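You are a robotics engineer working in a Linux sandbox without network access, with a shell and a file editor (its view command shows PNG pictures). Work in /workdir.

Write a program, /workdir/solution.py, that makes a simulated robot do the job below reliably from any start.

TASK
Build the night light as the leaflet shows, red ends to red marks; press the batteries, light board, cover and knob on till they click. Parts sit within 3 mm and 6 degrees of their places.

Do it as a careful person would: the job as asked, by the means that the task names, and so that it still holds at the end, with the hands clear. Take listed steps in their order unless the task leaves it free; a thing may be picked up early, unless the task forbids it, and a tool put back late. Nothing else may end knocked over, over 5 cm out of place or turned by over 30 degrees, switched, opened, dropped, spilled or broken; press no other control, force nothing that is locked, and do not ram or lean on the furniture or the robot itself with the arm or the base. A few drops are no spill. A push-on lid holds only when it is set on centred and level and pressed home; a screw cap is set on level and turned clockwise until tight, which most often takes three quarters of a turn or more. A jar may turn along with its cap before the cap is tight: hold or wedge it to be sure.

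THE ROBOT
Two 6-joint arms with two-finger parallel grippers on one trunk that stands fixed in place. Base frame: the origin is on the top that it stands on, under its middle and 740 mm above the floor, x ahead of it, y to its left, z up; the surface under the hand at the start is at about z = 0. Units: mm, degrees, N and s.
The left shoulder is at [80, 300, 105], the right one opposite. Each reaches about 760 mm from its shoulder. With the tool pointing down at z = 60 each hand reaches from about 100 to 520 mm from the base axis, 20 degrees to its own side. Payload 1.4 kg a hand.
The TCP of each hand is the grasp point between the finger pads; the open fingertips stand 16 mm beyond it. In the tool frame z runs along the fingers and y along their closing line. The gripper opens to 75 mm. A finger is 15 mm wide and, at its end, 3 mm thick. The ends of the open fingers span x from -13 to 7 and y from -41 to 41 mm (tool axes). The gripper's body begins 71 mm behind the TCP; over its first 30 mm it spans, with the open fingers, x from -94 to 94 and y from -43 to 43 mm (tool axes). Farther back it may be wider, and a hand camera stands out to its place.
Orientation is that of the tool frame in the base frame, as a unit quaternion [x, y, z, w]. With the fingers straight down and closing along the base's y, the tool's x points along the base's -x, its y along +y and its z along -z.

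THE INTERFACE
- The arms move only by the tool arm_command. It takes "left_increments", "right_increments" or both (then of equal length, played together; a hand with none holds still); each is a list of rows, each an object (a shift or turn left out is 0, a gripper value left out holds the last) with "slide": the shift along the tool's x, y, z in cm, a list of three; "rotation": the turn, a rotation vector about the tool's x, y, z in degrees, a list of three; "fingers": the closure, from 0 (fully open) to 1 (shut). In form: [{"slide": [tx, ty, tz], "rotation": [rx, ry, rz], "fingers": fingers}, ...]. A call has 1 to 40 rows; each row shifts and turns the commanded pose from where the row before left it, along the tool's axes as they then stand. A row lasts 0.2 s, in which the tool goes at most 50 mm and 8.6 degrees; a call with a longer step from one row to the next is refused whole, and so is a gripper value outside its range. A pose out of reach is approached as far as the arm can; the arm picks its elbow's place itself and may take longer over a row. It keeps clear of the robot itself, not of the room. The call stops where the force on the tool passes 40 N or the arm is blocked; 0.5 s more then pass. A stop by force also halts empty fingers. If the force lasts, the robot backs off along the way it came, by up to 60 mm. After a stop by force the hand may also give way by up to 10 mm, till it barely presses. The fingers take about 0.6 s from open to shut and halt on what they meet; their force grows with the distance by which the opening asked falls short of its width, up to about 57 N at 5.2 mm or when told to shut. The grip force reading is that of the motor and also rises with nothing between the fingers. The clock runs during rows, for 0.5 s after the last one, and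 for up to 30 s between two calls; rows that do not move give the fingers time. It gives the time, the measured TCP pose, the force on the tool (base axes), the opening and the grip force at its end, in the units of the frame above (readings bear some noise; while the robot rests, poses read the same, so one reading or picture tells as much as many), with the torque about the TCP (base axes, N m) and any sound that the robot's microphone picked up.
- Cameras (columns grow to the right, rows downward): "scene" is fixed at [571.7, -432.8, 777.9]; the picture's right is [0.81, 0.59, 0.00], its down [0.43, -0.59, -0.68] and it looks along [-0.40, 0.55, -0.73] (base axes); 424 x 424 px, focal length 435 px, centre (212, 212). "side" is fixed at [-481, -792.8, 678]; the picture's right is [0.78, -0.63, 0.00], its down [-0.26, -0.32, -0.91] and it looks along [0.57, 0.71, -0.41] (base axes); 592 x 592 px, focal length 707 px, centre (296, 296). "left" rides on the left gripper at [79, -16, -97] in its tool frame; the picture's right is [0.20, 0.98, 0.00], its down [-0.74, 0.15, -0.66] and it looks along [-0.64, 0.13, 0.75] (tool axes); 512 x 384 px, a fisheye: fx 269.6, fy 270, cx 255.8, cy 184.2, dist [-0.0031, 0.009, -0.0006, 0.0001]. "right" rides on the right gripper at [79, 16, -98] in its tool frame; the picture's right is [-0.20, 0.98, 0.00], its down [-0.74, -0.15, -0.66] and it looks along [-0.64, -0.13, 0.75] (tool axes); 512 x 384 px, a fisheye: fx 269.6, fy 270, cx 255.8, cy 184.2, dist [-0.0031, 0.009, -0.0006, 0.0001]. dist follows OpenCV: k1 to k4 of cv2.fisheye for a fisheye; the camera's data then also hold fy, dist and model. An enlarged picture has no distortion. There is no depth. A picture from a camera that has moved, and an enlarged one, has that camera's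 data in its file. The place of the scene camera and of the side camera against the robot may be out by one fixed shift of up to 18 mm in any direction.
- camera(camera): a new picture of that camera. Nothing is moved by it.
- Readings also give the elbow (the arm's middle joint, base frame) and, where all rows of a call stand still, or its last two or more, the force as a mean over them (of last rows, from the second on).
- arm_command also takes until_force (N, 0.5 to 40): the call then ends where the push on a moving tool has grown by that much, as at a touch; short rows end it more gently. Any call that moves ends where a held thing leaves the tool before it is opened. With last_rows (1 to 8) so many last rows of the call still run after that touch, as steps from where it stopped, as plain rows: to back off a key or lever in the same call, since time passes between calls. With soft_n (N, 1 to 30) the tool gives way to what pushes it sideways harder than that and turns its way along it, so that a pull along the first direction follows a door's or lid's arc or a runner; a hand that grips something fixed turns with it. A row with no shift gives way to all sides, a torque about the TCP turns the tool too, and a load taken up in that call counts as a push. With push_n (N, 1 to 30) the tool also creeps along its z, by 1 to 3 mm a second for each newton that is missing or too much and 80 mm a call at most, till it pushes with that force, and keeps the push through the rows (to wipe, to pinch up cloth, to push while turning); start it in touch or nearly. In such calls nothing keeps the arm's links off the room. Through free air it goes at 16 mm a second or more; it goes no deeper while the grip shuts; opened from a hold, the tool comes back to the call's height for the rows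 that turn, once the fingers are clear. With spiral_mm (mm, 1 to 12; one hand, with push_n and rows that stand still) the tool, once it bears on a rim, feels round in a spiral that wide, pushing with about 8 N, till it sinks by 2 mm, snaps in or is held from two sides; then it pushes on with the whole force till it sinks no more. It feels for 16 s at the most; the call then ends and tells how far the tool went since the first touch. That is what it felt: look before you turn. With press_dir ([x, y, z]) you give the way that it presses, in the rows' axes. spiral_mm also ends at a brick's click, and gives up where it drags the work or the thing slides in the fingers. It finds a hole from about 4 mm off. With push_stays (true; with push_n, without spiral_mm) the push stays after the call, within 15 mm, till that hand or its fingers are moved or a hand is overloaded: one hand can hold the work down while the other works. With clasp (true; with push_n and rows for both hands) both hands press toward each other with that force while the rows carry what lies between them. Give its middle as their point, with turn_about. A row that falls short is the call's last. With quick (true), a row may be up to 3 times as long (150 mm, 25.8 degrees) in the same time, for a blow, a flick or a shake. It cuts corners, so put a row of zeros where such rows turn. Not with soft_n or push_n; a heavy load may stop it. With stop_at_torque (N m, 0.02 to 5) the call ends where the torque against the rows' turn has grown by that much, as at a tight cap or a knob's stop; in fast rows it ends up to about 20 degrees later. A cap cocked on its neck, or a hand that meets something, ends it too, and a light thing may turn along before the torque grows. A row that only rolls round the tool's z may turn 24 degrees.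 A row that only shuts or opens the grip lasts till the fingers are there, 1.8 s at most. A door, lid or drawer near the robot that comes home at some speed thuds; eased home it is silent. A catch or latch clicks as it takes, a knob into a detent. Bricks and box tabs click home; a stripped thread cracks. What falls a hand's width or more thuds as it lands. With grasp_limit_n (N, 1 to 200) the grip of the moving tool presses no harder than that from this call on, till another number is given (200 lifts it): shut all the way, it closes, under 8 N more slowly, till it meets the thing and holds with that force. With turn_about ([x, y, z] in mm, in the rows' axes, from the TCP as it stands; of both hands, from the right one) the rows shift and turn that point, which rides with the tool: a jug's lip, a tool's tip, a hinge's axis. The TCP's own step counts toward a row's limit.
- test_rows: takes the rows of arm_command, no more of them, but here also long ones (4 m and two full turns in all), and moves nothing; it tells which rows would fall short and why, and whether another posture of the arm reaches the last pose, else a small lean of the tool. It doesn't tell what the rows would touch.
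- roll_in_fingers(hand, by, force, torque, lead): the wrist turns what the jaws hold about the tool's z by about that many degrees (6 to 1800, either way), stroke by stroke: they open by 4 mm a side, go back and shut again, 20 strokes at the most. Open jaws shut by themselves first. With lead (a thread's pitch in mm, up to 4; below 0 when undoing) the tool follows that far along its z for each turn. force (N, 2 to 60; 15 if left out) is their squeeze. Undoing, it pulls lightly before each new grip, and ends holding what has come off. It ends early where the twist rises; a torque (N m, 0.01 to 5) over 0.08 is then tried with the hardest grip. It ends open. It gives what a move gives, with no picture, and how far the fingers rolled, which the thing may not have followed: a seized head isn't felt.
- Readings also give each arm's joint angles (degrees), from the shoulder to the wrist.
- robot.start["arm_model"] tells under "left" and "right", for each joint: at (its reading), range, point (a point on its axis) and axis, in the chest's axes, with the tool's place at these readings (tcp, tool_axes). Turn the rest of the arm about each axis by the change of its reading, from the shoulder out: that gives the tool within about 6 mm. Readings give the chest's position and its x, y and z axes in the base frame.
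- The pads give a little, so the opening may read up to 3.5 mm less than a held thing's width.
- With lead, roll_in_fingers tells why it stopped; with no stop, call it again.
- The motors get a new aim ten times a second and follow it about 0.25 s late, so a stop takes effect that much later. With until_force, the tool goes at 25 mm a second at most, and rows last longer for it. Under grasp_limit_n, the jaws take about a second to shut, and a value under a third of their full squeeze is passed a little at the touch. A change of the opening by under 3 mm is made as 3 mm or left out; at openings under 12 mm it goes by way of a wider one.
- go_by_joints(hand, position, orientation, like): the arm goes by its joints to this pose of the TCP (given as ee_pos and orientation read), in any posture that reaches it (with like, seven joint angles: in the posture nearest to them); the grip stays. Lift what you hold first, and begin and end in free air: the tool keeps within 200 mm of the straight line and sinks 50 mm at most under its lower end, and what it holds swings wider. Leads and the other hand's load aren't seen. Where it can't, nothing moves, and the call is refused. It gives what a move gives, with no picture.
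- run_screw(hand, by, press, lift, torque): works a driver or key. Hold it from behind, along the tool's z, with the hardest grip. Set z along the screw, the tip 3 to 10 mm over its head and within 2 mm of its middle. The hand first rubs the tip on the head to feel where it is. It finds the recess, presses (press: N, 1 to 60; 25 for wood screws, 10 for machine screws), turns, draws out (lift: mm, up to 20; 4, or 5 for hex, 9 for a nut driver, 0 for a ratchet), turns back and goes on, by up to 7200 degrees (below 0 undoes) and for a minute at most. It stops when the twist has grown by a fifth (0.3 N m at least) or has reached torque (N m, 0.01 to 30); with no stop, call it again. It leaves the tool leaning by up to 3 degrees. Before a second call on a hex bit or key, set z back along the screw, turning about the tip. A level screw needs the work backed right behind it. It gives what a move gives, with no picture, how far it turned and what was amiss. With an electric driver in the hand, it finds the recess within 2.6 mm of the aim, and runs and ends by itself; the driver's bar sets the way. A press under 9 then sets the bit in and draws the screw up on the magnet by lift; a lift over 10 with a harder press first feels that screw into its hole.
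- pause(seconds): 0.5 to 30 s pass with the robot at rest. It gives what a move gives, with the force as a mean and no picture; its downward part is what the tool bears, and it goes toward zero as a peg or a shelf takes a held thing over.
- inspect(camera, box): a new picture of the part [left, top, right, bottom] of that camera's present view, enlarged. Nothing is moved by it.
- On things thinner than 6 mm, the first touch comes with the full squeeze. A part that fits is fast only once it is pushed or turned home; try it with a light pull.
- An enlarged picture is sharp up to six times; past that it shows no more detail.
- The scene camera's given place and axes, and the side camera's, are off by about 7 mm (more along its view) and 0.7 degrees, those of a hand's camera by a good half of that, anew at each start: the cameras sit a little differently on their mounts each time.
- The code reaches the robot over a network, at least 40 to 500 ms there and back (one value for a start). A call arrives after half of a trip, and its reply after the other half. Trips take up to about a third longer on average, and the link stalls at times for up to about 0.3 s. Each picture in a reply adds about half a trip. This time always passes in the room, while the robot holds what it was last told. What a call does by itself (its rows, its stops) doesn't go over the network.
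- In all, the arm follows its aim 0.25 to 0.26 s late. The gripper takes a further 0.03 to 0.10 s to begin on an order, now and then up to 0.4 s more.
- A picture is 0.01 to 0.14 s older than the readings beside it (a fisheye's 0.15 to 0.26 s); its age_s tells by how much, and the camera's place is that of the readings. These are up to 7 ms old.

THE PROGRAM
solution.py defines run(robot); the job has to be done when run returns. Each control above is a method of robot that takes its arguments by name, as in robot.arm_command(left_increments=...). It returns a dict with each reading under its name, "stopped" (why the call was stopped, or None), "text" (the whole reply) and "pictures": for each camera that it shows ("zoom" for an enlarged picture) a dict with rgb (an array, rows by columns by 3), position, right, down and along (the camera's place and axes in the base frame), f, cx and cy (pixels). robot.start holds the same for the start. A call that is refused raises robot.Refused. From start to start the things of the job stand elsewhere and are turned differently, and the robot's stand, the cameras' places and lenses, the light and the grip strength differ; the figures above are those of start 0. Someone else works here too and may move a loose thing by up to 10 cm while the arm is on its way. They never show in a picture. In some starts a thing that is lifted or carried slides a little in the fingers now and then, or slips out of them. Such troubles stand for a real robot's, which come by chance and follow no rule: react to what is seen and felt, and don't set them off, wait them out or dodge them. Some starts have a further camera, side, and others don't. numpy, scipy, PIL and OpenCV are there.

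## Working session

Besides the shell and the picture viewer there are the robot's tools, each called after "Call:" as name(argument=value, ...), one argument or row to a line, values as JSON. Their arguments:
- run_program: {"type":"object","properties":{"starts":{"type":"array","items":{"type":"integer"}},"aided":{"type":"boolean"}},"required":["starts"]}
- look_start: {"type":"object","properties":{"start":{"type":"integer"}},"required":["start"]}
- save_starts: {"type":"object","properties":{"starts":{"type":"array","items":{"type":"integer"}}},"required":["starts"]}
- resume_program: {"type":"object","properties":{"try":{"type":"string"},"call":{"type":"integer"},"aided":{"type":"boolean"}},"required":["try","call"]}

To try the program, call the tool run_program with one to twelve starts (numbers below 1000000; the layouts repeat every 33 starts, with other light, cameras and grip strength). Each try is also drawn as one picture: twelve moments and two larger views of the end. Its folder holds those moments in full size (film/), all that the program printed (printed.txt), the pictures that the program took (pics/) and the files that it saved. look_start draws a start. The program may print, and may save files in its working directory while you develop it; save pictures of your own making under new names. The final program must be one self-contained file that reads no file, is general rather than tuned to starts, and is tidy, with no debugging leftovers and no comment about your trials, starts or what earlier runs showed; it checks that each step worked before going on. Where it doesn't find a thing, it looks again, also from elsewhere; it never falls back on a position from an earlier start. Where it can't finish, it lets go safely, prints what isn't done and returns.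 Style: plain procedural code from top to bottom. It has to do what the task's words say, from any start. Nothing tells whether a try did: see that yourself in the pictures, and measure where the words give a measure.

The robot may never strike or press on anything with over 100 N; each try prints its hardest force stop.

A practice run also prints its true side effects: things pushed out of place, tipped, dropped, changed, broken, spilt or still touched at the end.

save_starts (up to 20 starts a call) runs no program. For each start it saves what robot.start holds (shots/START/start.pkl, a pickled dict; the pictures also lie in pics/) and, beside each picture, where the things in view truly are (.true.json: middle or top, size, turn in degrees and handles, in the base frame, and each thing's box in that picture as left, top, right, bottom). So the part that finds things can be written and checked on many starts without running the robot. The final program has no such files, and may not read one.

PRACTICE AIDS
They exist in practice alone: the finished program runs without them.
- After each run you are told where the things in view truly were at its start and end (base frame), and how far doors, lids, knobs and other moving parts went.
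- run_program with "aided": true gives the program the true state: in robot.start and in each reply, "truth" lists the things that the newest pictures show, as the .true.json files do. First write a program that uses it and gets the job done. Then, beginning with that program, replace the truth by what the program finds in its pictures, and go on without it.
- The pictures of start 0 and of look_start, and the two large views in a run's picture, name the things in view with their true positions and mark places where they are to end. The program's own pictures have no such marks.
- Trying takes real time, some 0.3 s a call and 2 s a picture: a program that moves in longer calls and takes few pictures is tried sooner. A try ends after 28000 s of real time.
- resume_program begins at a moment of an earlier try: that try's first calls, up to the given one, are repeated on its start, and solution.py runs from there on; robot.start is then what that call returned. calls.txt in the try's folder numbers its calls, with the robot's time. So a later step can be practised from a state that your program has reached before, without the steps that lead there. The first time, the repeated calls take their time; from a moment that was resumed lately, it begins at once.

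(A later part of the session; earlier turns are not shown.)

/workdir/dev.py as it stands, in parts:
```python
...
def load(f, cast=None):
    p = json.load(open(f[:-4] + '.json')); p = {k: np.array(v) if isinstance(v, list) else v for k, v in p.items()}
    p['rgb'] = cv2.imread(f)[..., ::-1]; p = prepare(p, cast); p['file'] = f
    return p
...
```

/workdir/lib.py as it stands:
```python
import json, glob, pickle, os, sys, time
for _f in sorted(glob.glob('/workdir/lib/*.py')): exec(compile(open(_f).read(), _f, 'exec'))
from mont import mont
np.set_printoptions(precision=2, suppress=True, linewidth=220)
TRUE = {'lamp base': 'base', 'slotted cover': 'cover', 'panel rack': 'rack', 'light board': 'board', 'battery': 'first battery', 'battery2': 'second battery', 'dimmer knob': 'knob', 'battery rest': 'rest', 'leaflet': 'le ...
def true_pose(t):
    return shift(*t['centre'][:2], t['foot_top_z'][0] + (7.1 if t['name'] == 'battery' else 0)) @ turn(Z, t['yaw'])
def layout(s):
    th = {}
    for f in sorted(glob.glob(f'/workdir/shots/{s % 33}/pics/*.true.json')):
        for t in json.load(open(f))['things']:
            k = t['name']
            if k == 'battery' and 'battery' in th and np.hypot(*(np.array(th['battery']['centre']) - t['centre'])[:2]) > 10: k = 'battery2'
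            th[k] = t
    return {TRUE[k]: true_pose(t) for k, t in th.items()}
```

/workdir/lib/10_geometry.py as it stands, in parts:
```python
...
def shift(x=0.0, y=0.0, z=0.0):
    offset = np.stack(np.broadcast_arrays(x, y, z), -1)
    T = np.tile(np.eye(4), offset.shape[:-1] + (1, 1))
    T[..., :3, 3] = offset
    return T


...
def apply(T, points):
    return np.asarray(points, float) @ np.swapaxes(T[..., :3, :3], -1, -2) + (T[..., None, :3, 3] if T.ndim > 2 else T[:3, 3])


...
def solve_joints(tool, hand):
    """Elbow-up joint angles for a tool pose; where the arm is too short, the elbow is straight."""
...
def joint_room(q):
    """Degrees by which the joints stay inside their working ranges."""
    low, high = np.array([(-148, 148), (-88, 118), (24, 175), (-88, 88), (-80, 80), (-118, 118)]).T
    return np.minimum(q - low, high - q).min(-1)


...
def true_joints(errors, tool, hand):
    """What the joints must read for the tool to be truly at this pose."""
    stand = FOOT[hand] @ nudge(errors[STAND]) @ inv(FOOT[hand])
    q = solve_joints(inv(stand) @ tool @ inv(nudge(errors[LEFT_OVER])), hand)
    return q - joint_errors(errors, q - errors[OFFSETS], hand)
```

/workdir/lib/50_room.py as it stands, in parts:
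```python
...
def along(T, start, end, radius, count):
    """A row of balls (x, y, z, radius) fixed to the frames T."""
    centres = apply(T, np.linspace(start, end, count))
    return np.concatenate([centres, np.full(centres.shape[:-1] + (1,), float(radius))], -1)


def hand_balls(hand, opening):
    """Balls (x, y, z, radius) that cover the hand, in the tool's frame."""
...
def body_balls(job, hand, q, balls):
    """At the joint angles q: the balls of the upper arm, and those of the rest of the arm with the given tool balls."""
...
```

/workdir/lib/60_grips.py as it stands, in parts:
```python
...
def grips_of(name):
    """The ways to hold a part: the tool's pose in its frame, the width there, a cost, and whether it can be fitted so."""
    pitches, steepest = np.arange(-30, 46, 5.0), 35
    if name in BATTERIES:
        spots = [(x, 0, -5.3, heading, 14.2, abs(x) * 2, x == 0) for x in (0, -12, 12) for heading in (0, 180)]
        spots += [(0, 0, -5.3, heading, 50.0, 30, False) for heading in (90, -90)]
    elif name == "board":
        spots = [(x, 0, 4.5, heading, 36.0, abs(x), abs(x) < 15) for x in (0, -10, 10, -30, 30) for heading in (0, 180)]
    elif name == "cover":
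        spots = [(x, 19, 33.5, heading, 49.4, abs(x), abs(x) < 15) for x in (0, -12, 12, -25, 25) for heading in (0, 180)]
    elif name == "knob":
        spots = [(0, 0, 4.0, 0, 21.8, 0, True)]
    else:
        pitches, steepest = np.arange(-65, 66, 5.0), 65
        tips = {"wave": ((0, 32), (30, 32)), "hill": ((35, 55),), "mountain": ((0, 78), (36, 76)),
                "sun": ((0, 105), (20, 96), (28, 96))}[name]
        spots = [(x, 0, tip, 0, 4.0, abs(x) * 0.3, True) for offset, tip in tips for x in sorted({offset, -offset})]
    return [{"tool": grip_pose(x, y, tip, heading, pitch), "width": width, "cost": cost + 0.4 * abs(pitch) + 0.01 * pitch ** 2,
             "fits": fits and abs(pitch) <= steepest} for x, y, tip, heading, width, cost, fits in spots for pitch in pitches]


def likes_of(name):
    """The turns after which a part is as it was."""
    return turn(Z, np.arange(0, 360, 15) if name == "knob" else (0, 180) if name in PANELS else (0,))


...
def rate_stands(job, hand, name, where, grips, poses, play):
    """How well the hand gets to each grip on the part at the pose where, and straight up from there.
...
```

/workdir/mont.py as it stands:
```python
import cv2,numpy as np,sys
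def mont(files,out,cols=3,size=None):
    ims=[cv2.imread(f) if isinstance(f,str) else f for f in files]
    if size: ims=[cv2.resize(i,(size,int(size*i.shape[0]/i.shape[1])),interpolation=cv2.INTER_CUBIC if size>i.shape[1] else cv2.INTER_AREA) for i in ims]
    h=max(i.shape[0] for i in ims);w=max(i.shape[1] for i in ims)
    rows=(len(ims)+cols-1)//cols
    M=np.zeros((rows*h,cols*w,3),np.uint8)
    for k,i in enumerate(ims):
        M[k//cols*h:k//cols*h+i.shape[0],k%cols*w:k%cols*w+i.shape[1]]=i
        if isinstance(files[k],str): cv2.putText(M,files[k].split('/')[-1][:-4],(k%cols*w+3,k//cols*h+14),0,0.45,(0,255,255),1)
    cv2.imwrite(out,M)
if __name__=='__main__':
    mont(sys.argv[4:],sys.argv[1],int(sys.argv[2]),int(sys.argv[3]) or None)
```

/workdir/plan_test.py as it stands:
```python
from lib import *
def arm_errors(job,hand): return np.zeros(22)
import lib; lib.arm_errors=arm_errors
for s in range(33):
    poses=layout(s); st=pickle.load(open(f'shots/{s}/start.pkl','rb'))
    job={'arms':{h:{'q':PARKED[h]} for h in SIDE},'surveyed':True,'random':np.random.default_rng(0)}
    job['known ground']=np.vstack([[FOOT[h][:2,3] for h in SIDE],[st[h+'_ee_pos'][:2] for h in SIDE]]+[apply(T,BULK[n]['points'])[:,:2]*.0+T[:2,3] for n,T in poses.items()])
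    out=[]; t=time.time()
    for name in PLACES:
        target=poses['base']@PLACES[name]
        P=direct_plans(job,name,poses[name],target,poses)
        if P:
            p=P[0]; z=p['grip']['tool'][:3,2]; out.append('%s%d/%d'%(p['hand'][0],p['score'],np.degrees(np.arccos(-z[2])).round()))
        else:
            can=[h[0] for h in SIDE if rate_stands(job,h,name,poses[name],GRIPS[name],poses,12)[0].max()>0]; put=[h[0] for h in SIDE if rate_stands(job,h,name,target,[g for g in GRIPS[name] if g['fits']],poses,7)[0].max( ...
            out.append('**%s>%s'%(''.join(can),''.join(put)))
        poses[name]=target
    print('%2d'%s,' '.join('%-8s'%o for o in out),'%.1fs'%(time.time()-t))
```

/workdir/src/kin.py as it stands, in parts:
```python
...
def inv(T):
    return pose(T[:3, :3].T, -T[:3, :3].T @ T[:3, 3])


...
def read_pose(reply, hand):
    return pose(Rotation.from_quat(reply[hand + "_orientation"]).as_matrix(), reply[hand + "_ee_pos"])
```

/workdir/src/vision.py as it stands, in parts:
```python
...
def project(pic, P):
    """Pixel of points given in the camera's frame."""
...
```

```bash
cd /workdir && cat > plan_dbg.py <<'EOF'
from lib import *
def arm_errors(job,hand): return np.zeros(22)
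import lib; lib.arm_errors=arm_errors
def setup(s,upto):
    poses=layout(s); st=pickle.load(open(f'shots/{s}/start.pkl','rb'))
    job={'arms':{h:{'q':PARKED[h]} for h in SIDE},'surveyed':True,'random':np.random.default_rng(0)}
    job['known ground']=np.vstack([[FOOT[h][:2,3] for h in SIDE],[st[h+'_ee_pos'][:2] for h in SIDE],[T[:2,3] for n,T in poses.items()]])
    for n in PLACES:
        if n==upto: break
        poses[n]=poses['base']@PLACES[n]
    return job,poses
def desc(T): return T[:3,3].round(), round(np.degrees(np.arctan2(T[1,0],T[0,0])))
if __name__=='__main__':
  for s,name in [(int(a.split(':')[0]),a.split(':')[1]) for a in sys.argv[1:]]:
    job,poses=setup(s,name); target=poses['base']@PLACES[name]; print(s,name,desc(poses[name]),'->',desc(target))
    G=GRIPS[name]
    for h in SIDE:
        for lab,where in (('pick',poses[name]),('put',target)):
            likes=where@likes_of(name); tools=likes@np.array([g['tool'] for g in G])[:,None]
            q=true_joints(np.zeros(22),shift(z=RISE[name]*np.array([0,1]))[:,None,None]@tools,h); r=joint_room(q).min(0).max(1)
            sc=rate_stands(job,h,name,where,G,poses,12 if lab=='pick' else 7)[0]
            n=27 if name in PANELS else 16
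            print(' ',h,lab)
            for k in range(0,len(G),n): print('     ',(G[k+n//2]['tool'][:3,3]).round(),' '.join('%3d%s'%(max(a,-99),'+' if b>0 else ' ') for a,b in zip(r[k:k+n],sc[k:k+n])))
EOF
python3 plan_dbg.py 5:sun 15:board "15:first battery" "2:first battery"| cut -c1-190
```

```text
5 sun (array([249., -51.,   6.]), -56) -> (array([455., 285.,  37.]), -83)
  left pick
      [ -0.   0. 121.]  35+  40+  46+  52+  58+  53+  45+  38+  30+  23+  15+   7+  -1  -12  -25  -28  -31  -35  -38  -41  -44  -47  -50  -53  -56  -56  -57 
      [-20.   0. 112.]  30+  35+  41+  46+  52+  55+  47+  40+  33+  26+  19+  12+   5+  -3  -12  -28  -32  -35  -38  -41  -44  -47  -50  -53  -56  -57  -57 
      [ 20.   0. 112.]  37+  42+  48+  54+  60+  55+  47+  39+  31+  23+  15+   6+  -4  -20  -23  -26  -30  -33  -36  -39  -42  -45  -49  -52  -55  -56  -57 
      [-28.   0. 112.]  28+  34+  39+  45+  51+  54+  47+  41+  34+  27+  20+  13+   6+  -1  -10  -21  -32  -35  -38  -41  -44  -47  -50  -53  -56  -57  -58 
      [ 28.   0. 112.]  38+  44+  50+  56+  62+  54+  47+  39+  31+  22+  14+   4+  -7  -19  -23  -26  -29  -33  -36  -39  -42  -45  -48  -52  -55  -56  -56 
  left put
      [ -0.   0. 121.] -20  -15  -12  -10   -9   -8   -7   -7   -7   -8   -8   -9  -10   -8   -7   -6   -5   -4   -3   -3   -3   -3   -4   -5   -7   -9  -13 
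      [-20.   0. 112.] -23  -18  -15  -12  -10   -8   -7   -6   -6   -6   -6   -6   -7   -6   -4   -3   -1    0    0    0    1    1    1    0    0   -2   -6 
      [ 20.   0. 112.] -11   -7   -5   -3   -3   -2   -2   -3   -3   -4   -5   -6   -7   -5   -5   -4   -3   -3   -3   -3   -4   -4   -5   -7   -9  -12  -16 
      [-28.   0. 112.] -26  -21  -17  -14  -11  -10   -8   -7   -7   -6   -6   -6   -6   -6   -4   -2   -1    0    0    1    2+   2    2    2    1    0   -3 
      [ 28.   0. 112.]  -8   -5   -3   -2   -1   -1   -1   -2   -3   -4   -5   -7   -7   -6   -5   -4   -4   -4   -4   -4   -5   -6   -7   -9  -11  -14  -18 
  right pick
      [ -0.   0. 121.]   3+   7+   9+  11+  12+  12+  12+  12+  11+  10+   9+   8+   7+   6+   8+   9+  11+  12+  13+  13+  14+  14+  14+  13+  12+  10+   8+
      [-20.   0. 112.]  -1    3+   6+   8+  10+  11+  12+  12+  12+  11+  11+  10+   9+   8+  10+  12+  14+  15+  17+  18+  19+  19+  20+  20+  19+  18+  16 
      [ 20.   0. 112.]  13+  16+  17+  18+  18+  18+  17+  16+  15+  14+  12+  11+   9+   8+  10+  11+  12+  12+  13+  13+  13+  13+  12+  11+   9+   7+   4+
      [-28.   0. 112.]  -3    0    4+   6+   8+  10+  10+  11+  11+  11+  10+  10+   9+   8+  10+  12+  14+  16+  17+  19+  20+  21+  21+  22+  21+  20+  16 
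      [ 28.   0. 112.]  15+  18+  19+  20+  19+  19+  18+  17+  16+  14+  12+  11+   9+   8+  10+  11+  11+  12+  12+  12+  12+  12+  11+  10+   8+   5+   2+
  right put
      [ -0.   0. 121.] -10  -10  -10  -10  -10  -10  -10  -10  -10  -10  -10  -10  -10  -11  -15  -17  -16  -16  -16  -17  -18  -19  -20  -23  -25  -29  -33 
      [-20.   0. 112.] -10  -10  -10  -10  -10  -10  -10  -10  -10  -10  -10  -10  -10  -11  -14  -17  -18  -17  -18  -18  -19  -20  -22  -24  -27  -30  -34 
      [ 20.   0. 112.] -10  -10  -10  -10  -10  -10  -10  -10  -10  -10  -10  -10  -10  -10  -14  -15  -15  -15  -15  -15  -16  -17  -19  -21  -24  -27  -31 
      [-28.   0. 112.] -10  -10  -10  -10  -10  -10  -10  -10  -10  -10  -10  -10  -10  -11  -15  -18  -18  -18  -18  -19  -20  -21  -22  -25  -27  -30  -34 
      [ 28.   0. 112.] -10  -10  -10  -10  -10  -10  -10  -10  -10  -10  -10  -10  -10  -10  -13  -15  -14  -14  -14  -15  -16  -17  -18  -20  -23  -26  -30 
15 board (array([646., 245.,   0.]), 105) -> (array([422., 158.,  14.]), 120)
  left pick
      [ 2.  0. 21.] -18  -16  -14  -12  -10  -10  -10  -10  -10  -10  -10  -10  -10  -10  -10  -10 
      [-2.  0. 21.] -10  -10  -10  -10  -10  -10  -10  -10  -10  -10  -12  -14  -16  -19  -22  -25 
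      [-8.  0. 21.] -19  -16  -14  -12  -10  -10  -10  -10  -10  -10  -10  -10  -10  -10  -10  -10 
      [-12.   0.  21.] -10  -10  -10  -10  -10  -10  -10  -10  -10  -10  -12  -14  -17  -19  -22  -25 
      [12.  0. 21.] -18  -16  -13  -11  -10  -10  -10  -10  -10  -10  -10  -10  -10  -10  -10  -10 
      [ 8.  0. 21.] -10  -10  -10  -10  -10  -10  -10  -10  -10  -10  -12  -14  -16  -19  -21  -24 
      [-28.   0.  21.] -19  -17  -14  -12  -10  -10  -10  -10  -10  -10  -10  -10  -10  -10  -10  -10 
      [-32.   0.  21.] -10  -10  -10  -10  -10  -10  -10  -10  -10  -10  -13  -15  -17  -20  -23  -26 
      [32.  0. 21.] -17  -15  -13  -11  -10  -10  -10  -10  -10  -10  -10  -10  -10  -10  -10  -10 
      [28.  0. 21.] -10  -10  -10  -10  -10  -10  -10  -10  -10  -10  -12  -14  -16  -18  -21  -23 
  left put
      [ 2.  0. 21.] -31  -29  -26  -24  -22  -20  -18  -17  -15  -14  -13  -12  -12  -11  -11  -12 
      [-2.  0. 21.]  48+  43+  37+  32+  26+  21+  15+   9+   2+  -4  -13  -28  -31  -34  -37  -40 
      [-8.  0. 21.] -32  -29  -27  -25  -23  -21  -20  -18  -17  -15  -14  -14  -13  -13  -13  -14 
      [-12.   0.  21.]  48+  43+  37+  31+  26+  20+  14+   7+   0   -7  -18  -28  -31  -34  -37  -40 
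      [12.  0. 21.] -30  -28  -25  -23  -21  -19  -17  -16  -14  -13  -12  -11  -10  -10  -10  -10 
      [ 8.  0. 21.]  48+  43+  38+  32+  27+  22+  16+  10+   4+  -2   -9  -18  -31  -34  -37  -40 
      [-28.   0.  21.] -33  -31  -29  -27  -25  -23  -22  -20  -19  -18  -17  -16  -16  -16  -16  -17 
      [-32.   0.  21.]  48+  42+  36+  30+  24+  17+  11+   3+  -5  -20  -24  -27  -30  -33  -36  -39 
      [32.  0. 21.] -29  -26  -24  -21  -19  -17  -15  -13  -11  -10   -8   -7   -6   -6   -6   -6 
      [28.  0. 21.]  48+  43+  38+  33+  28+  23+  18+  13+   7+   1   -4  -10  -18  -28  -37  -40 
  right pick
      [ 2.  0. 21.] -10  -10  -10  -10  -10  -10  -10  -10  -10  -10  -10  -13  -15  -18  -21  -25 
      [-2.  0. 21.] -17  -14  -11  -10  -10  -10  -10  -10  -10  -10  -10  -10  -10  -10  -10  -10 
      [-8.  0. 21.] -10  -10  -10  -10  -10  -10  -10  -10  -10  -10  -10  -12  -15  -18  -21  -24 
      [-12.   0.  21.] -17  -14  -11  -10  -10  -10  -10  -10  -10  -10  -10  -10  -10  -10  -10  -10 
      [12.  0. 21.] -10  -10  -10  -10  -10  -10  -10  -10  -10  -10  -10  -13  -15  -18  -22  -25 
      [ 8.  0. 21.] -17  -14  -11  -10  -10  -10  -10  -10  -10  -10  -10  -10  -10  -10  -10  -10 
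      [-28.   0.  21.] -10  -10  -10  -10  -10  -10  -10  -10  -10  -10  -10  -12  -15  -18  -21  -24 
      [-32.   0.  21.] -16  -13  -11  -10  -10  -10  -10  -10  -10  -10  -10  -10  -10  -10  -10  -10 
      [32.  0. 21.] -10  -10  -10  -10  -10  -10  -10  -10  -10  -10  -10  -13  -16  -19  -22  -25 
      [28.  0. 21.] -17  -14  -11  -10  -10  -10  -10  -10  -10  -10  -10  -10  -10  -10  -10  -10 
  right put
      [ 2.  0. 21.] -10  -10  -10  -10  -10  -10  -10  -10  -10  -12  -14  -16  -18  -21  -23  -26 
      [-2.  0. 21.] -20  -18  -15  -13  -11  -10  -10  -10  -10  -10  -10  -10  -10  -10  -10  -10 
      [-8.  0. 21.] -10  -10  -10  -10  -10  -10  -10  -10  -10  -12  -14  -16  -18  -20  -23  -26 
      [-12.   0.  21.] -20  -18  -15  -13  -11  -10  -10  -10  -10  -10  -10  -10  -10  -10  -10  -10 
      [12.  0. 21.] -10  -10  -10  -10  -10  -10  -10  -10  -10  -12  -14  -16  -18  -21  -24  -27 
      [ 8.  0. 21.] -20  -18  -16  -13  -11  -10  -10  -10  -10  -10  -10  -10  -10  -10  -10  -10 
      [-28.   0.  21.] -10  -10  -10  -10  -10  -10  -10  -10  -10  -12  -13  -15  -18  -20  -23  -25 
      [-32.   0.  21.] -19  -17  -15  -13  -11  -10  -10  -10  -10  -10  -10  -10  -10  -10  -10  -10 
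      [32.  0. 21.] -10  -10  -10  -10  -10  -10  -10  -10  -10  -12  -14  -16  -19  -21  -24  -27 
      [28.  0. 21.] -21  -18  -16  -14  -11  -10  -10  -10  -10  -10  -10  -10  -10  -10  -10  -10 
15 first battery (array([721., 329.,   7.]), -170) -> (array([482., 147.,  23.]), 120)
  left pick
      [ 2.  0. 11.] -55  -55  -55  -54  -54  -54  -53  -53  -53  -53  -53  -53  -53  -54  -54  -55 
      [-2.  0. 11.] -10  -10  -10  -10  -10  -10  -10  -10  -12  -16  -20  -23  -27  -31  -35  -39 
      [-10.   0.  11.] -56  -55  -55  -54  -54  -54  -54  -53  -53  -53  -53  -53  -54  -54  -54  -55 
      [-14.   0.  11.] -10  -10  -10  -10  -10  -10  -10  -10  -11  -15  -19  -23  -27  -31  -35  -38 
      [14.  0. 11.] -55  -55  -55  -54  -54  -54  -53  -53  -53  -53  -53  -53  -53  -54  -54  -54 
      [10.  0. 11.] -10  -10  -10  -10  -10  -10  -10  -10  -12  -16  -20  -24  -27  -31  -35  -39 
      [ 0.  2. 11.] -10  -10  -10  -10  -10  -10  -10  -10  -10  -10  -10  -10  -10  -11  -13  -15 
      [ 0. -2. 11.] -11  -10  -10  -10  -10  -10  -10  -10  -10  -10  -10  -10  -10  -10  -10  -10 
  left put
      [ 2.  0. 11.] -35  -31  -25  -23  -21  -19  -17  -16  -15  -14  -13  -13  -12  -12  -13  -14 
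      [-2.  0. 11.]  42+  35+  29+  22+  15+   8+  -1  -15  -18  -20  -23  -26  -29  -32  -36  -39 
      [-10.   0.  11.] -34  -31  -28  -24  -22  -20  -19  -17  -16  -15  -14  -14  -14  -14  -15  -16 
      [-14.   0.  11.]  41   35   28   21   13    4  -11  -14  -17  -20  -23  -26  -29  -32  -35  -39 
      [14.  0. 11.] -35  -28  -24  -22  -20  -18  -16  -15  -14  -13  -12  -11  -11  -11  -11  -12 
      [10.  0. 11.]  42   36   30   24   17   10    2   -9  -18  -21  -24  -26  -29  -32  -36  -39 
      [ 0.  2. 11.] -32  -29  -15  -13  -11   -9   -7   -5   -4   -3   -2   -1    0    0    0    0 
      [ 0. -2. 11.]  36   31   26   20   14    8    0  -11  -17  -20  -22  -25  -28  -31  -34  -37 
  right pick
      [ 2.  0. 11.] -33  -32  -30  -29  -28  -27  -26  -26  -26  -26  -26  -26  -27  -28  -29  -31 
      [-2.  0. 11.] -10  -10  -10  -10  -10  -10  -10  -10  -10  -11  -14  -18  -22  -26  -30  -34 
      [-10.   0.  11.] -34  -32  -31  -29  -28  -27  -27  -26  -26  -26  -26  -27  -27  -28  -30  -31 
      [-14.   0.  11.] -10  -10  -10  -10  -10  -10  -10  -10  -10  -11  -14  -18  -22  -26  -30  -34 
      [14.  0. 11.] -33  -31  -30  -29  -27  -27  -26  -25  -25  -25  -25  -26  -26  -27  -29  -30 
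      [10.  0. 11.] -10  -10  -10  -10  -10  -10  -10  -10  -10  -11  -14  -18  -22  -26  -30  -34 
      [ 0.  2. 11.] -18  -15  -11  -10  -10  -10  -10  -10  -10  -10  -10  -10  -10  -10  -10  -10 
      [ 0. -2. 11.] -10  -10  -10  -10  -10  -10  -10  -10  -10  -10  -10  -13  -16  -19  -23  -26 
  right put
      [ 2.  0. 11.] -10  -10  -10  -10  -10  -10  -10  -10  -10  -11  -12  -14  -16  -18  -21  -24 
      [-2.  0. 11.] -18  -15  -14  -12  -10  -10  -10  -10  -10  -10  -10  -10  -10  -10  -10  -10 
      [-10.   0.  11.] -10  -10  -10  -10  -10  -10  -10  -10  -10  -11  -12  -14  -16  -18  -20  -23 
      [-14.   0.  11.] -17  -15  -13  -12  -10  -10  -10  -10  -10  -10  -10  -10  -10  -10  -10  -10 
      [14.  0. 11.] -10  -10  -10  -10  -10  -10  -10  -10  -10  -11  -13  -14  -16  -19  -21  -24 
      [10.  0. 11.] -18  -16  -14  -12  -10  -10  -10  -10  -10  -10  -10  -10  -10  -10  -10  -10 
      [ 0.  2. 11.] -48  -47  -46  -45  -45  -44  -44  -43  -43  -43  -43  -43  -43  -44  -45  -45 
      [ 0. -2. 11.] -10  -10  -10  -10  -10  -10  -10  -10  -14  -17  -21  -25  -29  -32  -36  -39 
2 first battery (array([113., 442.,   7.]), 166) -> (array([158., 255.,  23.]), -97)
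  left pick
      [ 2.  0. 11.]   0    7+  13+  18+  20+  21+  22+  22+  22+  22+  22+  21+  21+  20   19   18 
      [-2.  0. 11.]  13+  18+  20+  21+  22+  23+  23+  23+  22+  22+  21+  20+  18+  17   16   14 
      [-10.   0.  11.]  -3    2+   9+  15+  19+  21+  22+  22+  22+  22+  22+  22+  21+  21   20   19 
      [-14.   0.  11.]  18+  20+  21+  22+  23+  23+  24+  23+  22+  21+  20+  19+  18+  16   15   13 
      [14.  0. 11.]   4+  11+  18+  19+  21+  22+  22+  22+  22+  22+  21+  21+  20   19   18   16 
      [10.  0. 11.]   8+  15+  19+  20+  21+  22+  23+  22+  22+  22+  21+  20+  19+  18   17   15 
      [ 0.  2. 11.] -57  -57  -56  -55  -55  -54  -52  -51  -49  -47  -43  -38  -30  -14    0   -3 
      [ 0. -2. 11.]  15   18   21   24   28   28   26   23   20+  18+  15+  12+   9    6    3    0 
  left put
      [ 2.  0. 11.]   6    9   11   13   14   14   15   14   14   13   12   11   10    9    8    7 
      [-2.  0. 11.] -15   -7    0    6    8    9   10   11   11   11   11   11   11   11   11   11 
      [-10.   0.  11.]   4    7    9   11   12   13   13   13   13   13   12   11   11   10    9    8 
      [-14.   0.  11.] -10   -2    4    7    8   10   11   11   11   11   11   11   11   11   11   10 
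      [14.  0. 11.]   9   11   13   15   15   16   16   15   14   14   13   11   10    9    8    6 
      [10.  0. 11.] -18  -12   -5    2    7    9   10   11   11   11   11   11   11   11   11   12 
      [ 0.  2. 11.]  17   19   21   20   20   19   18   16   15   13   11    9    7    5    3    1 
      [ 0. -2. 11.] -51  -49  -47  -45  -42  -38  -33  -25  -13    1   -1   -4   -6   -5   -3   -7 
  right pick
      [ 2.  0. 11.] -10  -10  -10  -10  -10  -10  -10  -10  -10  -10  -10  -10  -10  -11  -13  -15 
      [-2.  0. 11.] -10  -10  -10  -10  -10  -10  -10  -10  -10  -10  -10  -10  -10  -10  -10  -10 
      [-10.   0.  11.] -10  -10  -10  -10  -10  -10  -10  -10  -10  -10  -10  -10  -10  -10  -12  -15 
      [-14.   0.  11.] -10  -10  -10  -10  -10  -10  -10  -10  -10  -10  -10  -10  -10  -10  -10  -10 
      [14.  0. 11.] -10  -10  -10  -10  -10  -10  -10  -10  -10  -10  -10  -10  -10  -11  -13  -16 
      [10.  0. 11.] -10  -10  -10  -10  -10  -10  -10  -10  -10  -10  -10  -10  -10  -10  -10  -10 
      [ 0.  2. 11.] -53  -53  -52  -52  -52  -51  -51  -51  -51  -51  -51  -51  -51  -52  -52  -53 
      [ 0. -2. 11.] -10  -10  -10  -10  -10  -10  -10  -10  -10  -14  -18  -22  -26  -30  -34  -38 
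  right put
      [ 2.  0. 11.] -59  -59  -59  -59  -58  -58  -58  -58  -58  -58  -58  -58  -58  -58  -58  -59 
      [-2.  0. 11.]  20  -10  -10  -10  -10  -10  -10  -11  -15  -19  -23  -26  -30  -34  -37  -41 
      [-10.   0.  11.] -59  -59  -59  -59  -59  -58  -58  -58  -58  -58  -58  -58  -58  -58  -58  -59 
      [-14.   0.  11.]   9  -10  -10  -10  -10  -10  -10  -11  -15  -19  -22  -26  -30  -33  -37  -41 
      [14.  0. 11.] -59  -59  -59  -59  -58  -58  -58  -58  -58  -58  -58  -58  -58  -58  -58  -58 
      [10.  0. 11.]  28    9  -10  -10  -10  -10  -10  -11  -15  -19  -23  -27  -30  -34  -37  -41 
      [ 0.  2. 11.] -10  -10  -10  -10  -10  -10  -10  -10  -10  -10  -10  -11  -12  -14  -15  -17 
      [ 0. -2. 11.] -13  -12  -11  -10  -10  -10  -10  -10  -10  -10  -10  -10  -10  -10  -11  -12 
```

```bash
cd /workdir && python3 - <<'EOF'
s=open('lib/60_grips.py').read()
s=s.replace("np.arange(-30, 46, 5.0), 35","np.arange(-45, 31, 5.0), 35")
open('lib/60_grips.py','w').write(s)
EOF
python3 plan_test.py | cut -c1-48; python3 plan_dbg.py 15:board "15:first battery" | grep -A10 "left pick" | cut -c1-120; cat > armpic.py <<'EOF'
import dev
from lib import *
ims=[]
for s,cam,h in ((9,'side','right'),(17,'scene','left'),(13,'scene','right')):
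    pic=dev.load(f'shots/{s}/pics/000_{cam}.png'); st=pickle.load(open(f'shots/{s}/start.pkl','rb'))
    import lib; lib.arm_errors=lambda j,h:np.zeros(22)
    k=3; im=cv2.resize(np.ascontiguousarray(pic['rgb'][...,::-1]),None,fx=k,fy=k,interpolation=cv2.INTER_CUBIC)
    q=solve_joints(dev.read_pose(st,h),h); B=np.vstack([*body_balls(None,h,q,hand_balls(h,75)),along(FOOT[h], (0, 0, -80), (0, 0, -20), 50, 3)])
    C=apply(inv(pic['camera']),B[:,:3]); uv=dev.project(pic,C)
    for p,c,b in zip(uv,C,B): cv2.circle(im,tuple(((p+.5)*k).astype(int)),int(k*pic['f']*b[3]/c[2]),(0,255,0),1)
    lo=np.maximum((uv.min(0)-40)*k,0).astype(int); hi=((uv.max(0)+40)*k).astype(int); c=im[lo[1]:hi[1],lo[0]:hi[0]]; f=700/max(c.shape[:2]); ims.append(cv2.resize(c,None,fx=f,fy=f,interpolation=cv2.INTER_AREA))
mont(ims,'v/a.png',3)
EOF
python3 armpic.py
```

```text
 0 l64/25   l105/0   **l>lr   l127/10  l132/0   
 1 l115/0   l89/30   l115/0   l132/0   l132/0   
 2 **l>     l102/5   l110/10  l132/0   l124/10  
 3 **l>lr   **l>l    l97/30   **l>l    l132/0   
 4 l80/30   **l>lr   **l>lr   l132/0   l132/0   
 5 l115/0   l132/0   l114/5   l119/10  l132/0   
 6 l67/35   r125/0   r104/10  l132/0   l132/0   
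 7 l132/0   l132/0   l115/0   l132/0   l132/0   
 8 **lr>r   r129/5   r115/0   r129/5   r123/15  
 9 **lr>lr  r100/5   **l>lr   r129/5   l120/20  
10 l115/0   l132/0   **l>l    l111/30  l132/0   
11 l132/0   l63/30   l115/0   l132/0   l132/0   
12 l115/25  **lr>lr  r115/0   r132/0   r132/0   
13 **l>lr   r130/0   **l>lr   r127/10  r123/15  
14 r128/0   r127/10  r115/0   r129/5   l121/15  
15 **l>l    l110/25  **>l     l129/5   l132/0   
16 l115/0   **l>lr   r103/5   l132/0   l132/0   
17 **lr>lr  **lr>lr  r115/0   r132/0   l111/30  
18 l127/10  l115/25  **l>l    l127/10  l132/0   
19 **l>lr   l107/10  r114/5   l129/5   l132/0   
20 r125/10  l103/25  r58/35   r132/0   r127/10  
21 r127/10  l127/10  r115/0   l128/5   l132/0   
22 r127/5   **lr>lr  r67/35   r132/0   r132/0   
23 l112/0   r120/15  r111/5   r129/5   r132/0   
24 l101/5   l132/0   **l>l    l132/0   l132/0   
25 **l>lr   l132/0   l115/0   l125/5   l132/0   
26 l132/0   l123/15  l115/0   l129/5   l129/5   
27 r114/20  l115/0   **lr>lr  **lr>lr  r127/10  
28 **l>l    **lr>lr  l115/0   l132/0   l132/0   
29 l113/5   r132/0   r102/5   r132/0   r132/0   
30 l115/0   **lr>lr  l108/15  r100/10  l132/0   
31 **l>lr   **l>lr   l110/5   l132/0   l132/0   
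32 **l>lr   l108/20  l114/5   l127/10  l132/0   
  left pick
      [-1.  0. 21.] -27  -24  -21  -18  -16  -14  -12  -10  -10  -10  -10  -10  -10  -10  -10  -10 
      [ 1. -0. 21.] -10  -10  -10  -10  -10  -10  -10  -10  -10  -10  -10  -10  -10  -12  -14  -16 
      [-11.   0.  21.] -28  -24  -21  -19  -16  -14  -12  -10  -10  -10  -10  -10  -10  -10  -10  -10 
      [-9. -0. 21.] -10  -10  -10  -10  -10  -10  -10  -10  -10  -10  -10  -10  -10  -12  -14  -17 
      [ 9.  0. 21.] -27  -24  -21  -18  -16  -13  -11  -10  -10  -10  -10  -10  -10  -10  -10  -10 
      [11. -0. 21.] -10  -10  -10  -10  -10  -10  -10  -10  -10  -10  -10  -10  -10  -12  -14  -16 
      [-31.   0.  21.] -29  -25  -22  -19  -17  -14  -12  -10  -10  -10  -10  -10  -10  -10  -10  -10 
      [-29.  -0.  21.] -10  -10  -10  -10  -10  -10  -10  -10  -10  -10  -10  -10  -10  -13  -15  -17 
      [29.  0. 21.] -26  -23  -20  -17  -15  -13  -11  -10  -10  -10  -10  -10  -10  -10  -10  -10 
      [31. -0. 21.] -10  -10  -10  -10  -10  -10  -10  -10  -10  -10  -10  -10  -10  -12  -14  -16 
--
  left pick
      [-1.  0. 11.] -57  -56  -56  -55  -55  -55  -54  -54  -54  -53  -53  -53  -53  -53  -53  -53 
      [ 1. -0. 11.] -10  -10  -10  -10  -10  -10  -10  -10  -10  -10  -10  -12  -16  -20  -23  -27 
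      [-13.   0.  11.] -57  -56  -56  -56  -55  -55  -54  -54  -54  -54  -53  -53  -53  -53  -53  -54 
      [-11.  -0.  11.] -10  -10  -10  -10  -10  -10  -10  -10  -10  -10  -10  -11  -15  -19  -23  -27 
      [11.  0. 11.] -57  -56  -56  -55  -55  -55  -54  -54  -54  -53  -53  -53  -53  -53  -53  -53 
      [13. -0. 11.]  10+ -10  -10  -10  -10  -10  -10  -10  -10  -10  -10  -12  -16  -20  -24  -27 
      [-0. -1. 11.] -10  -10  -10  -10  -10  -10  -10  -10  -10  -10  -10  -10  -10  -10  -10  -10 
      [-0.  1. 11.] -17  -14  -12  -11  -10  -10  -10  -10  -10  -10  -10  -10  -10  -10  -10  -10 
  left put
      [-1.  0. 11.] -45  -41  -38  -35  -31  -25  -23  -21  -19  -17  -16  -15  -14  -13  -13  -12 
```

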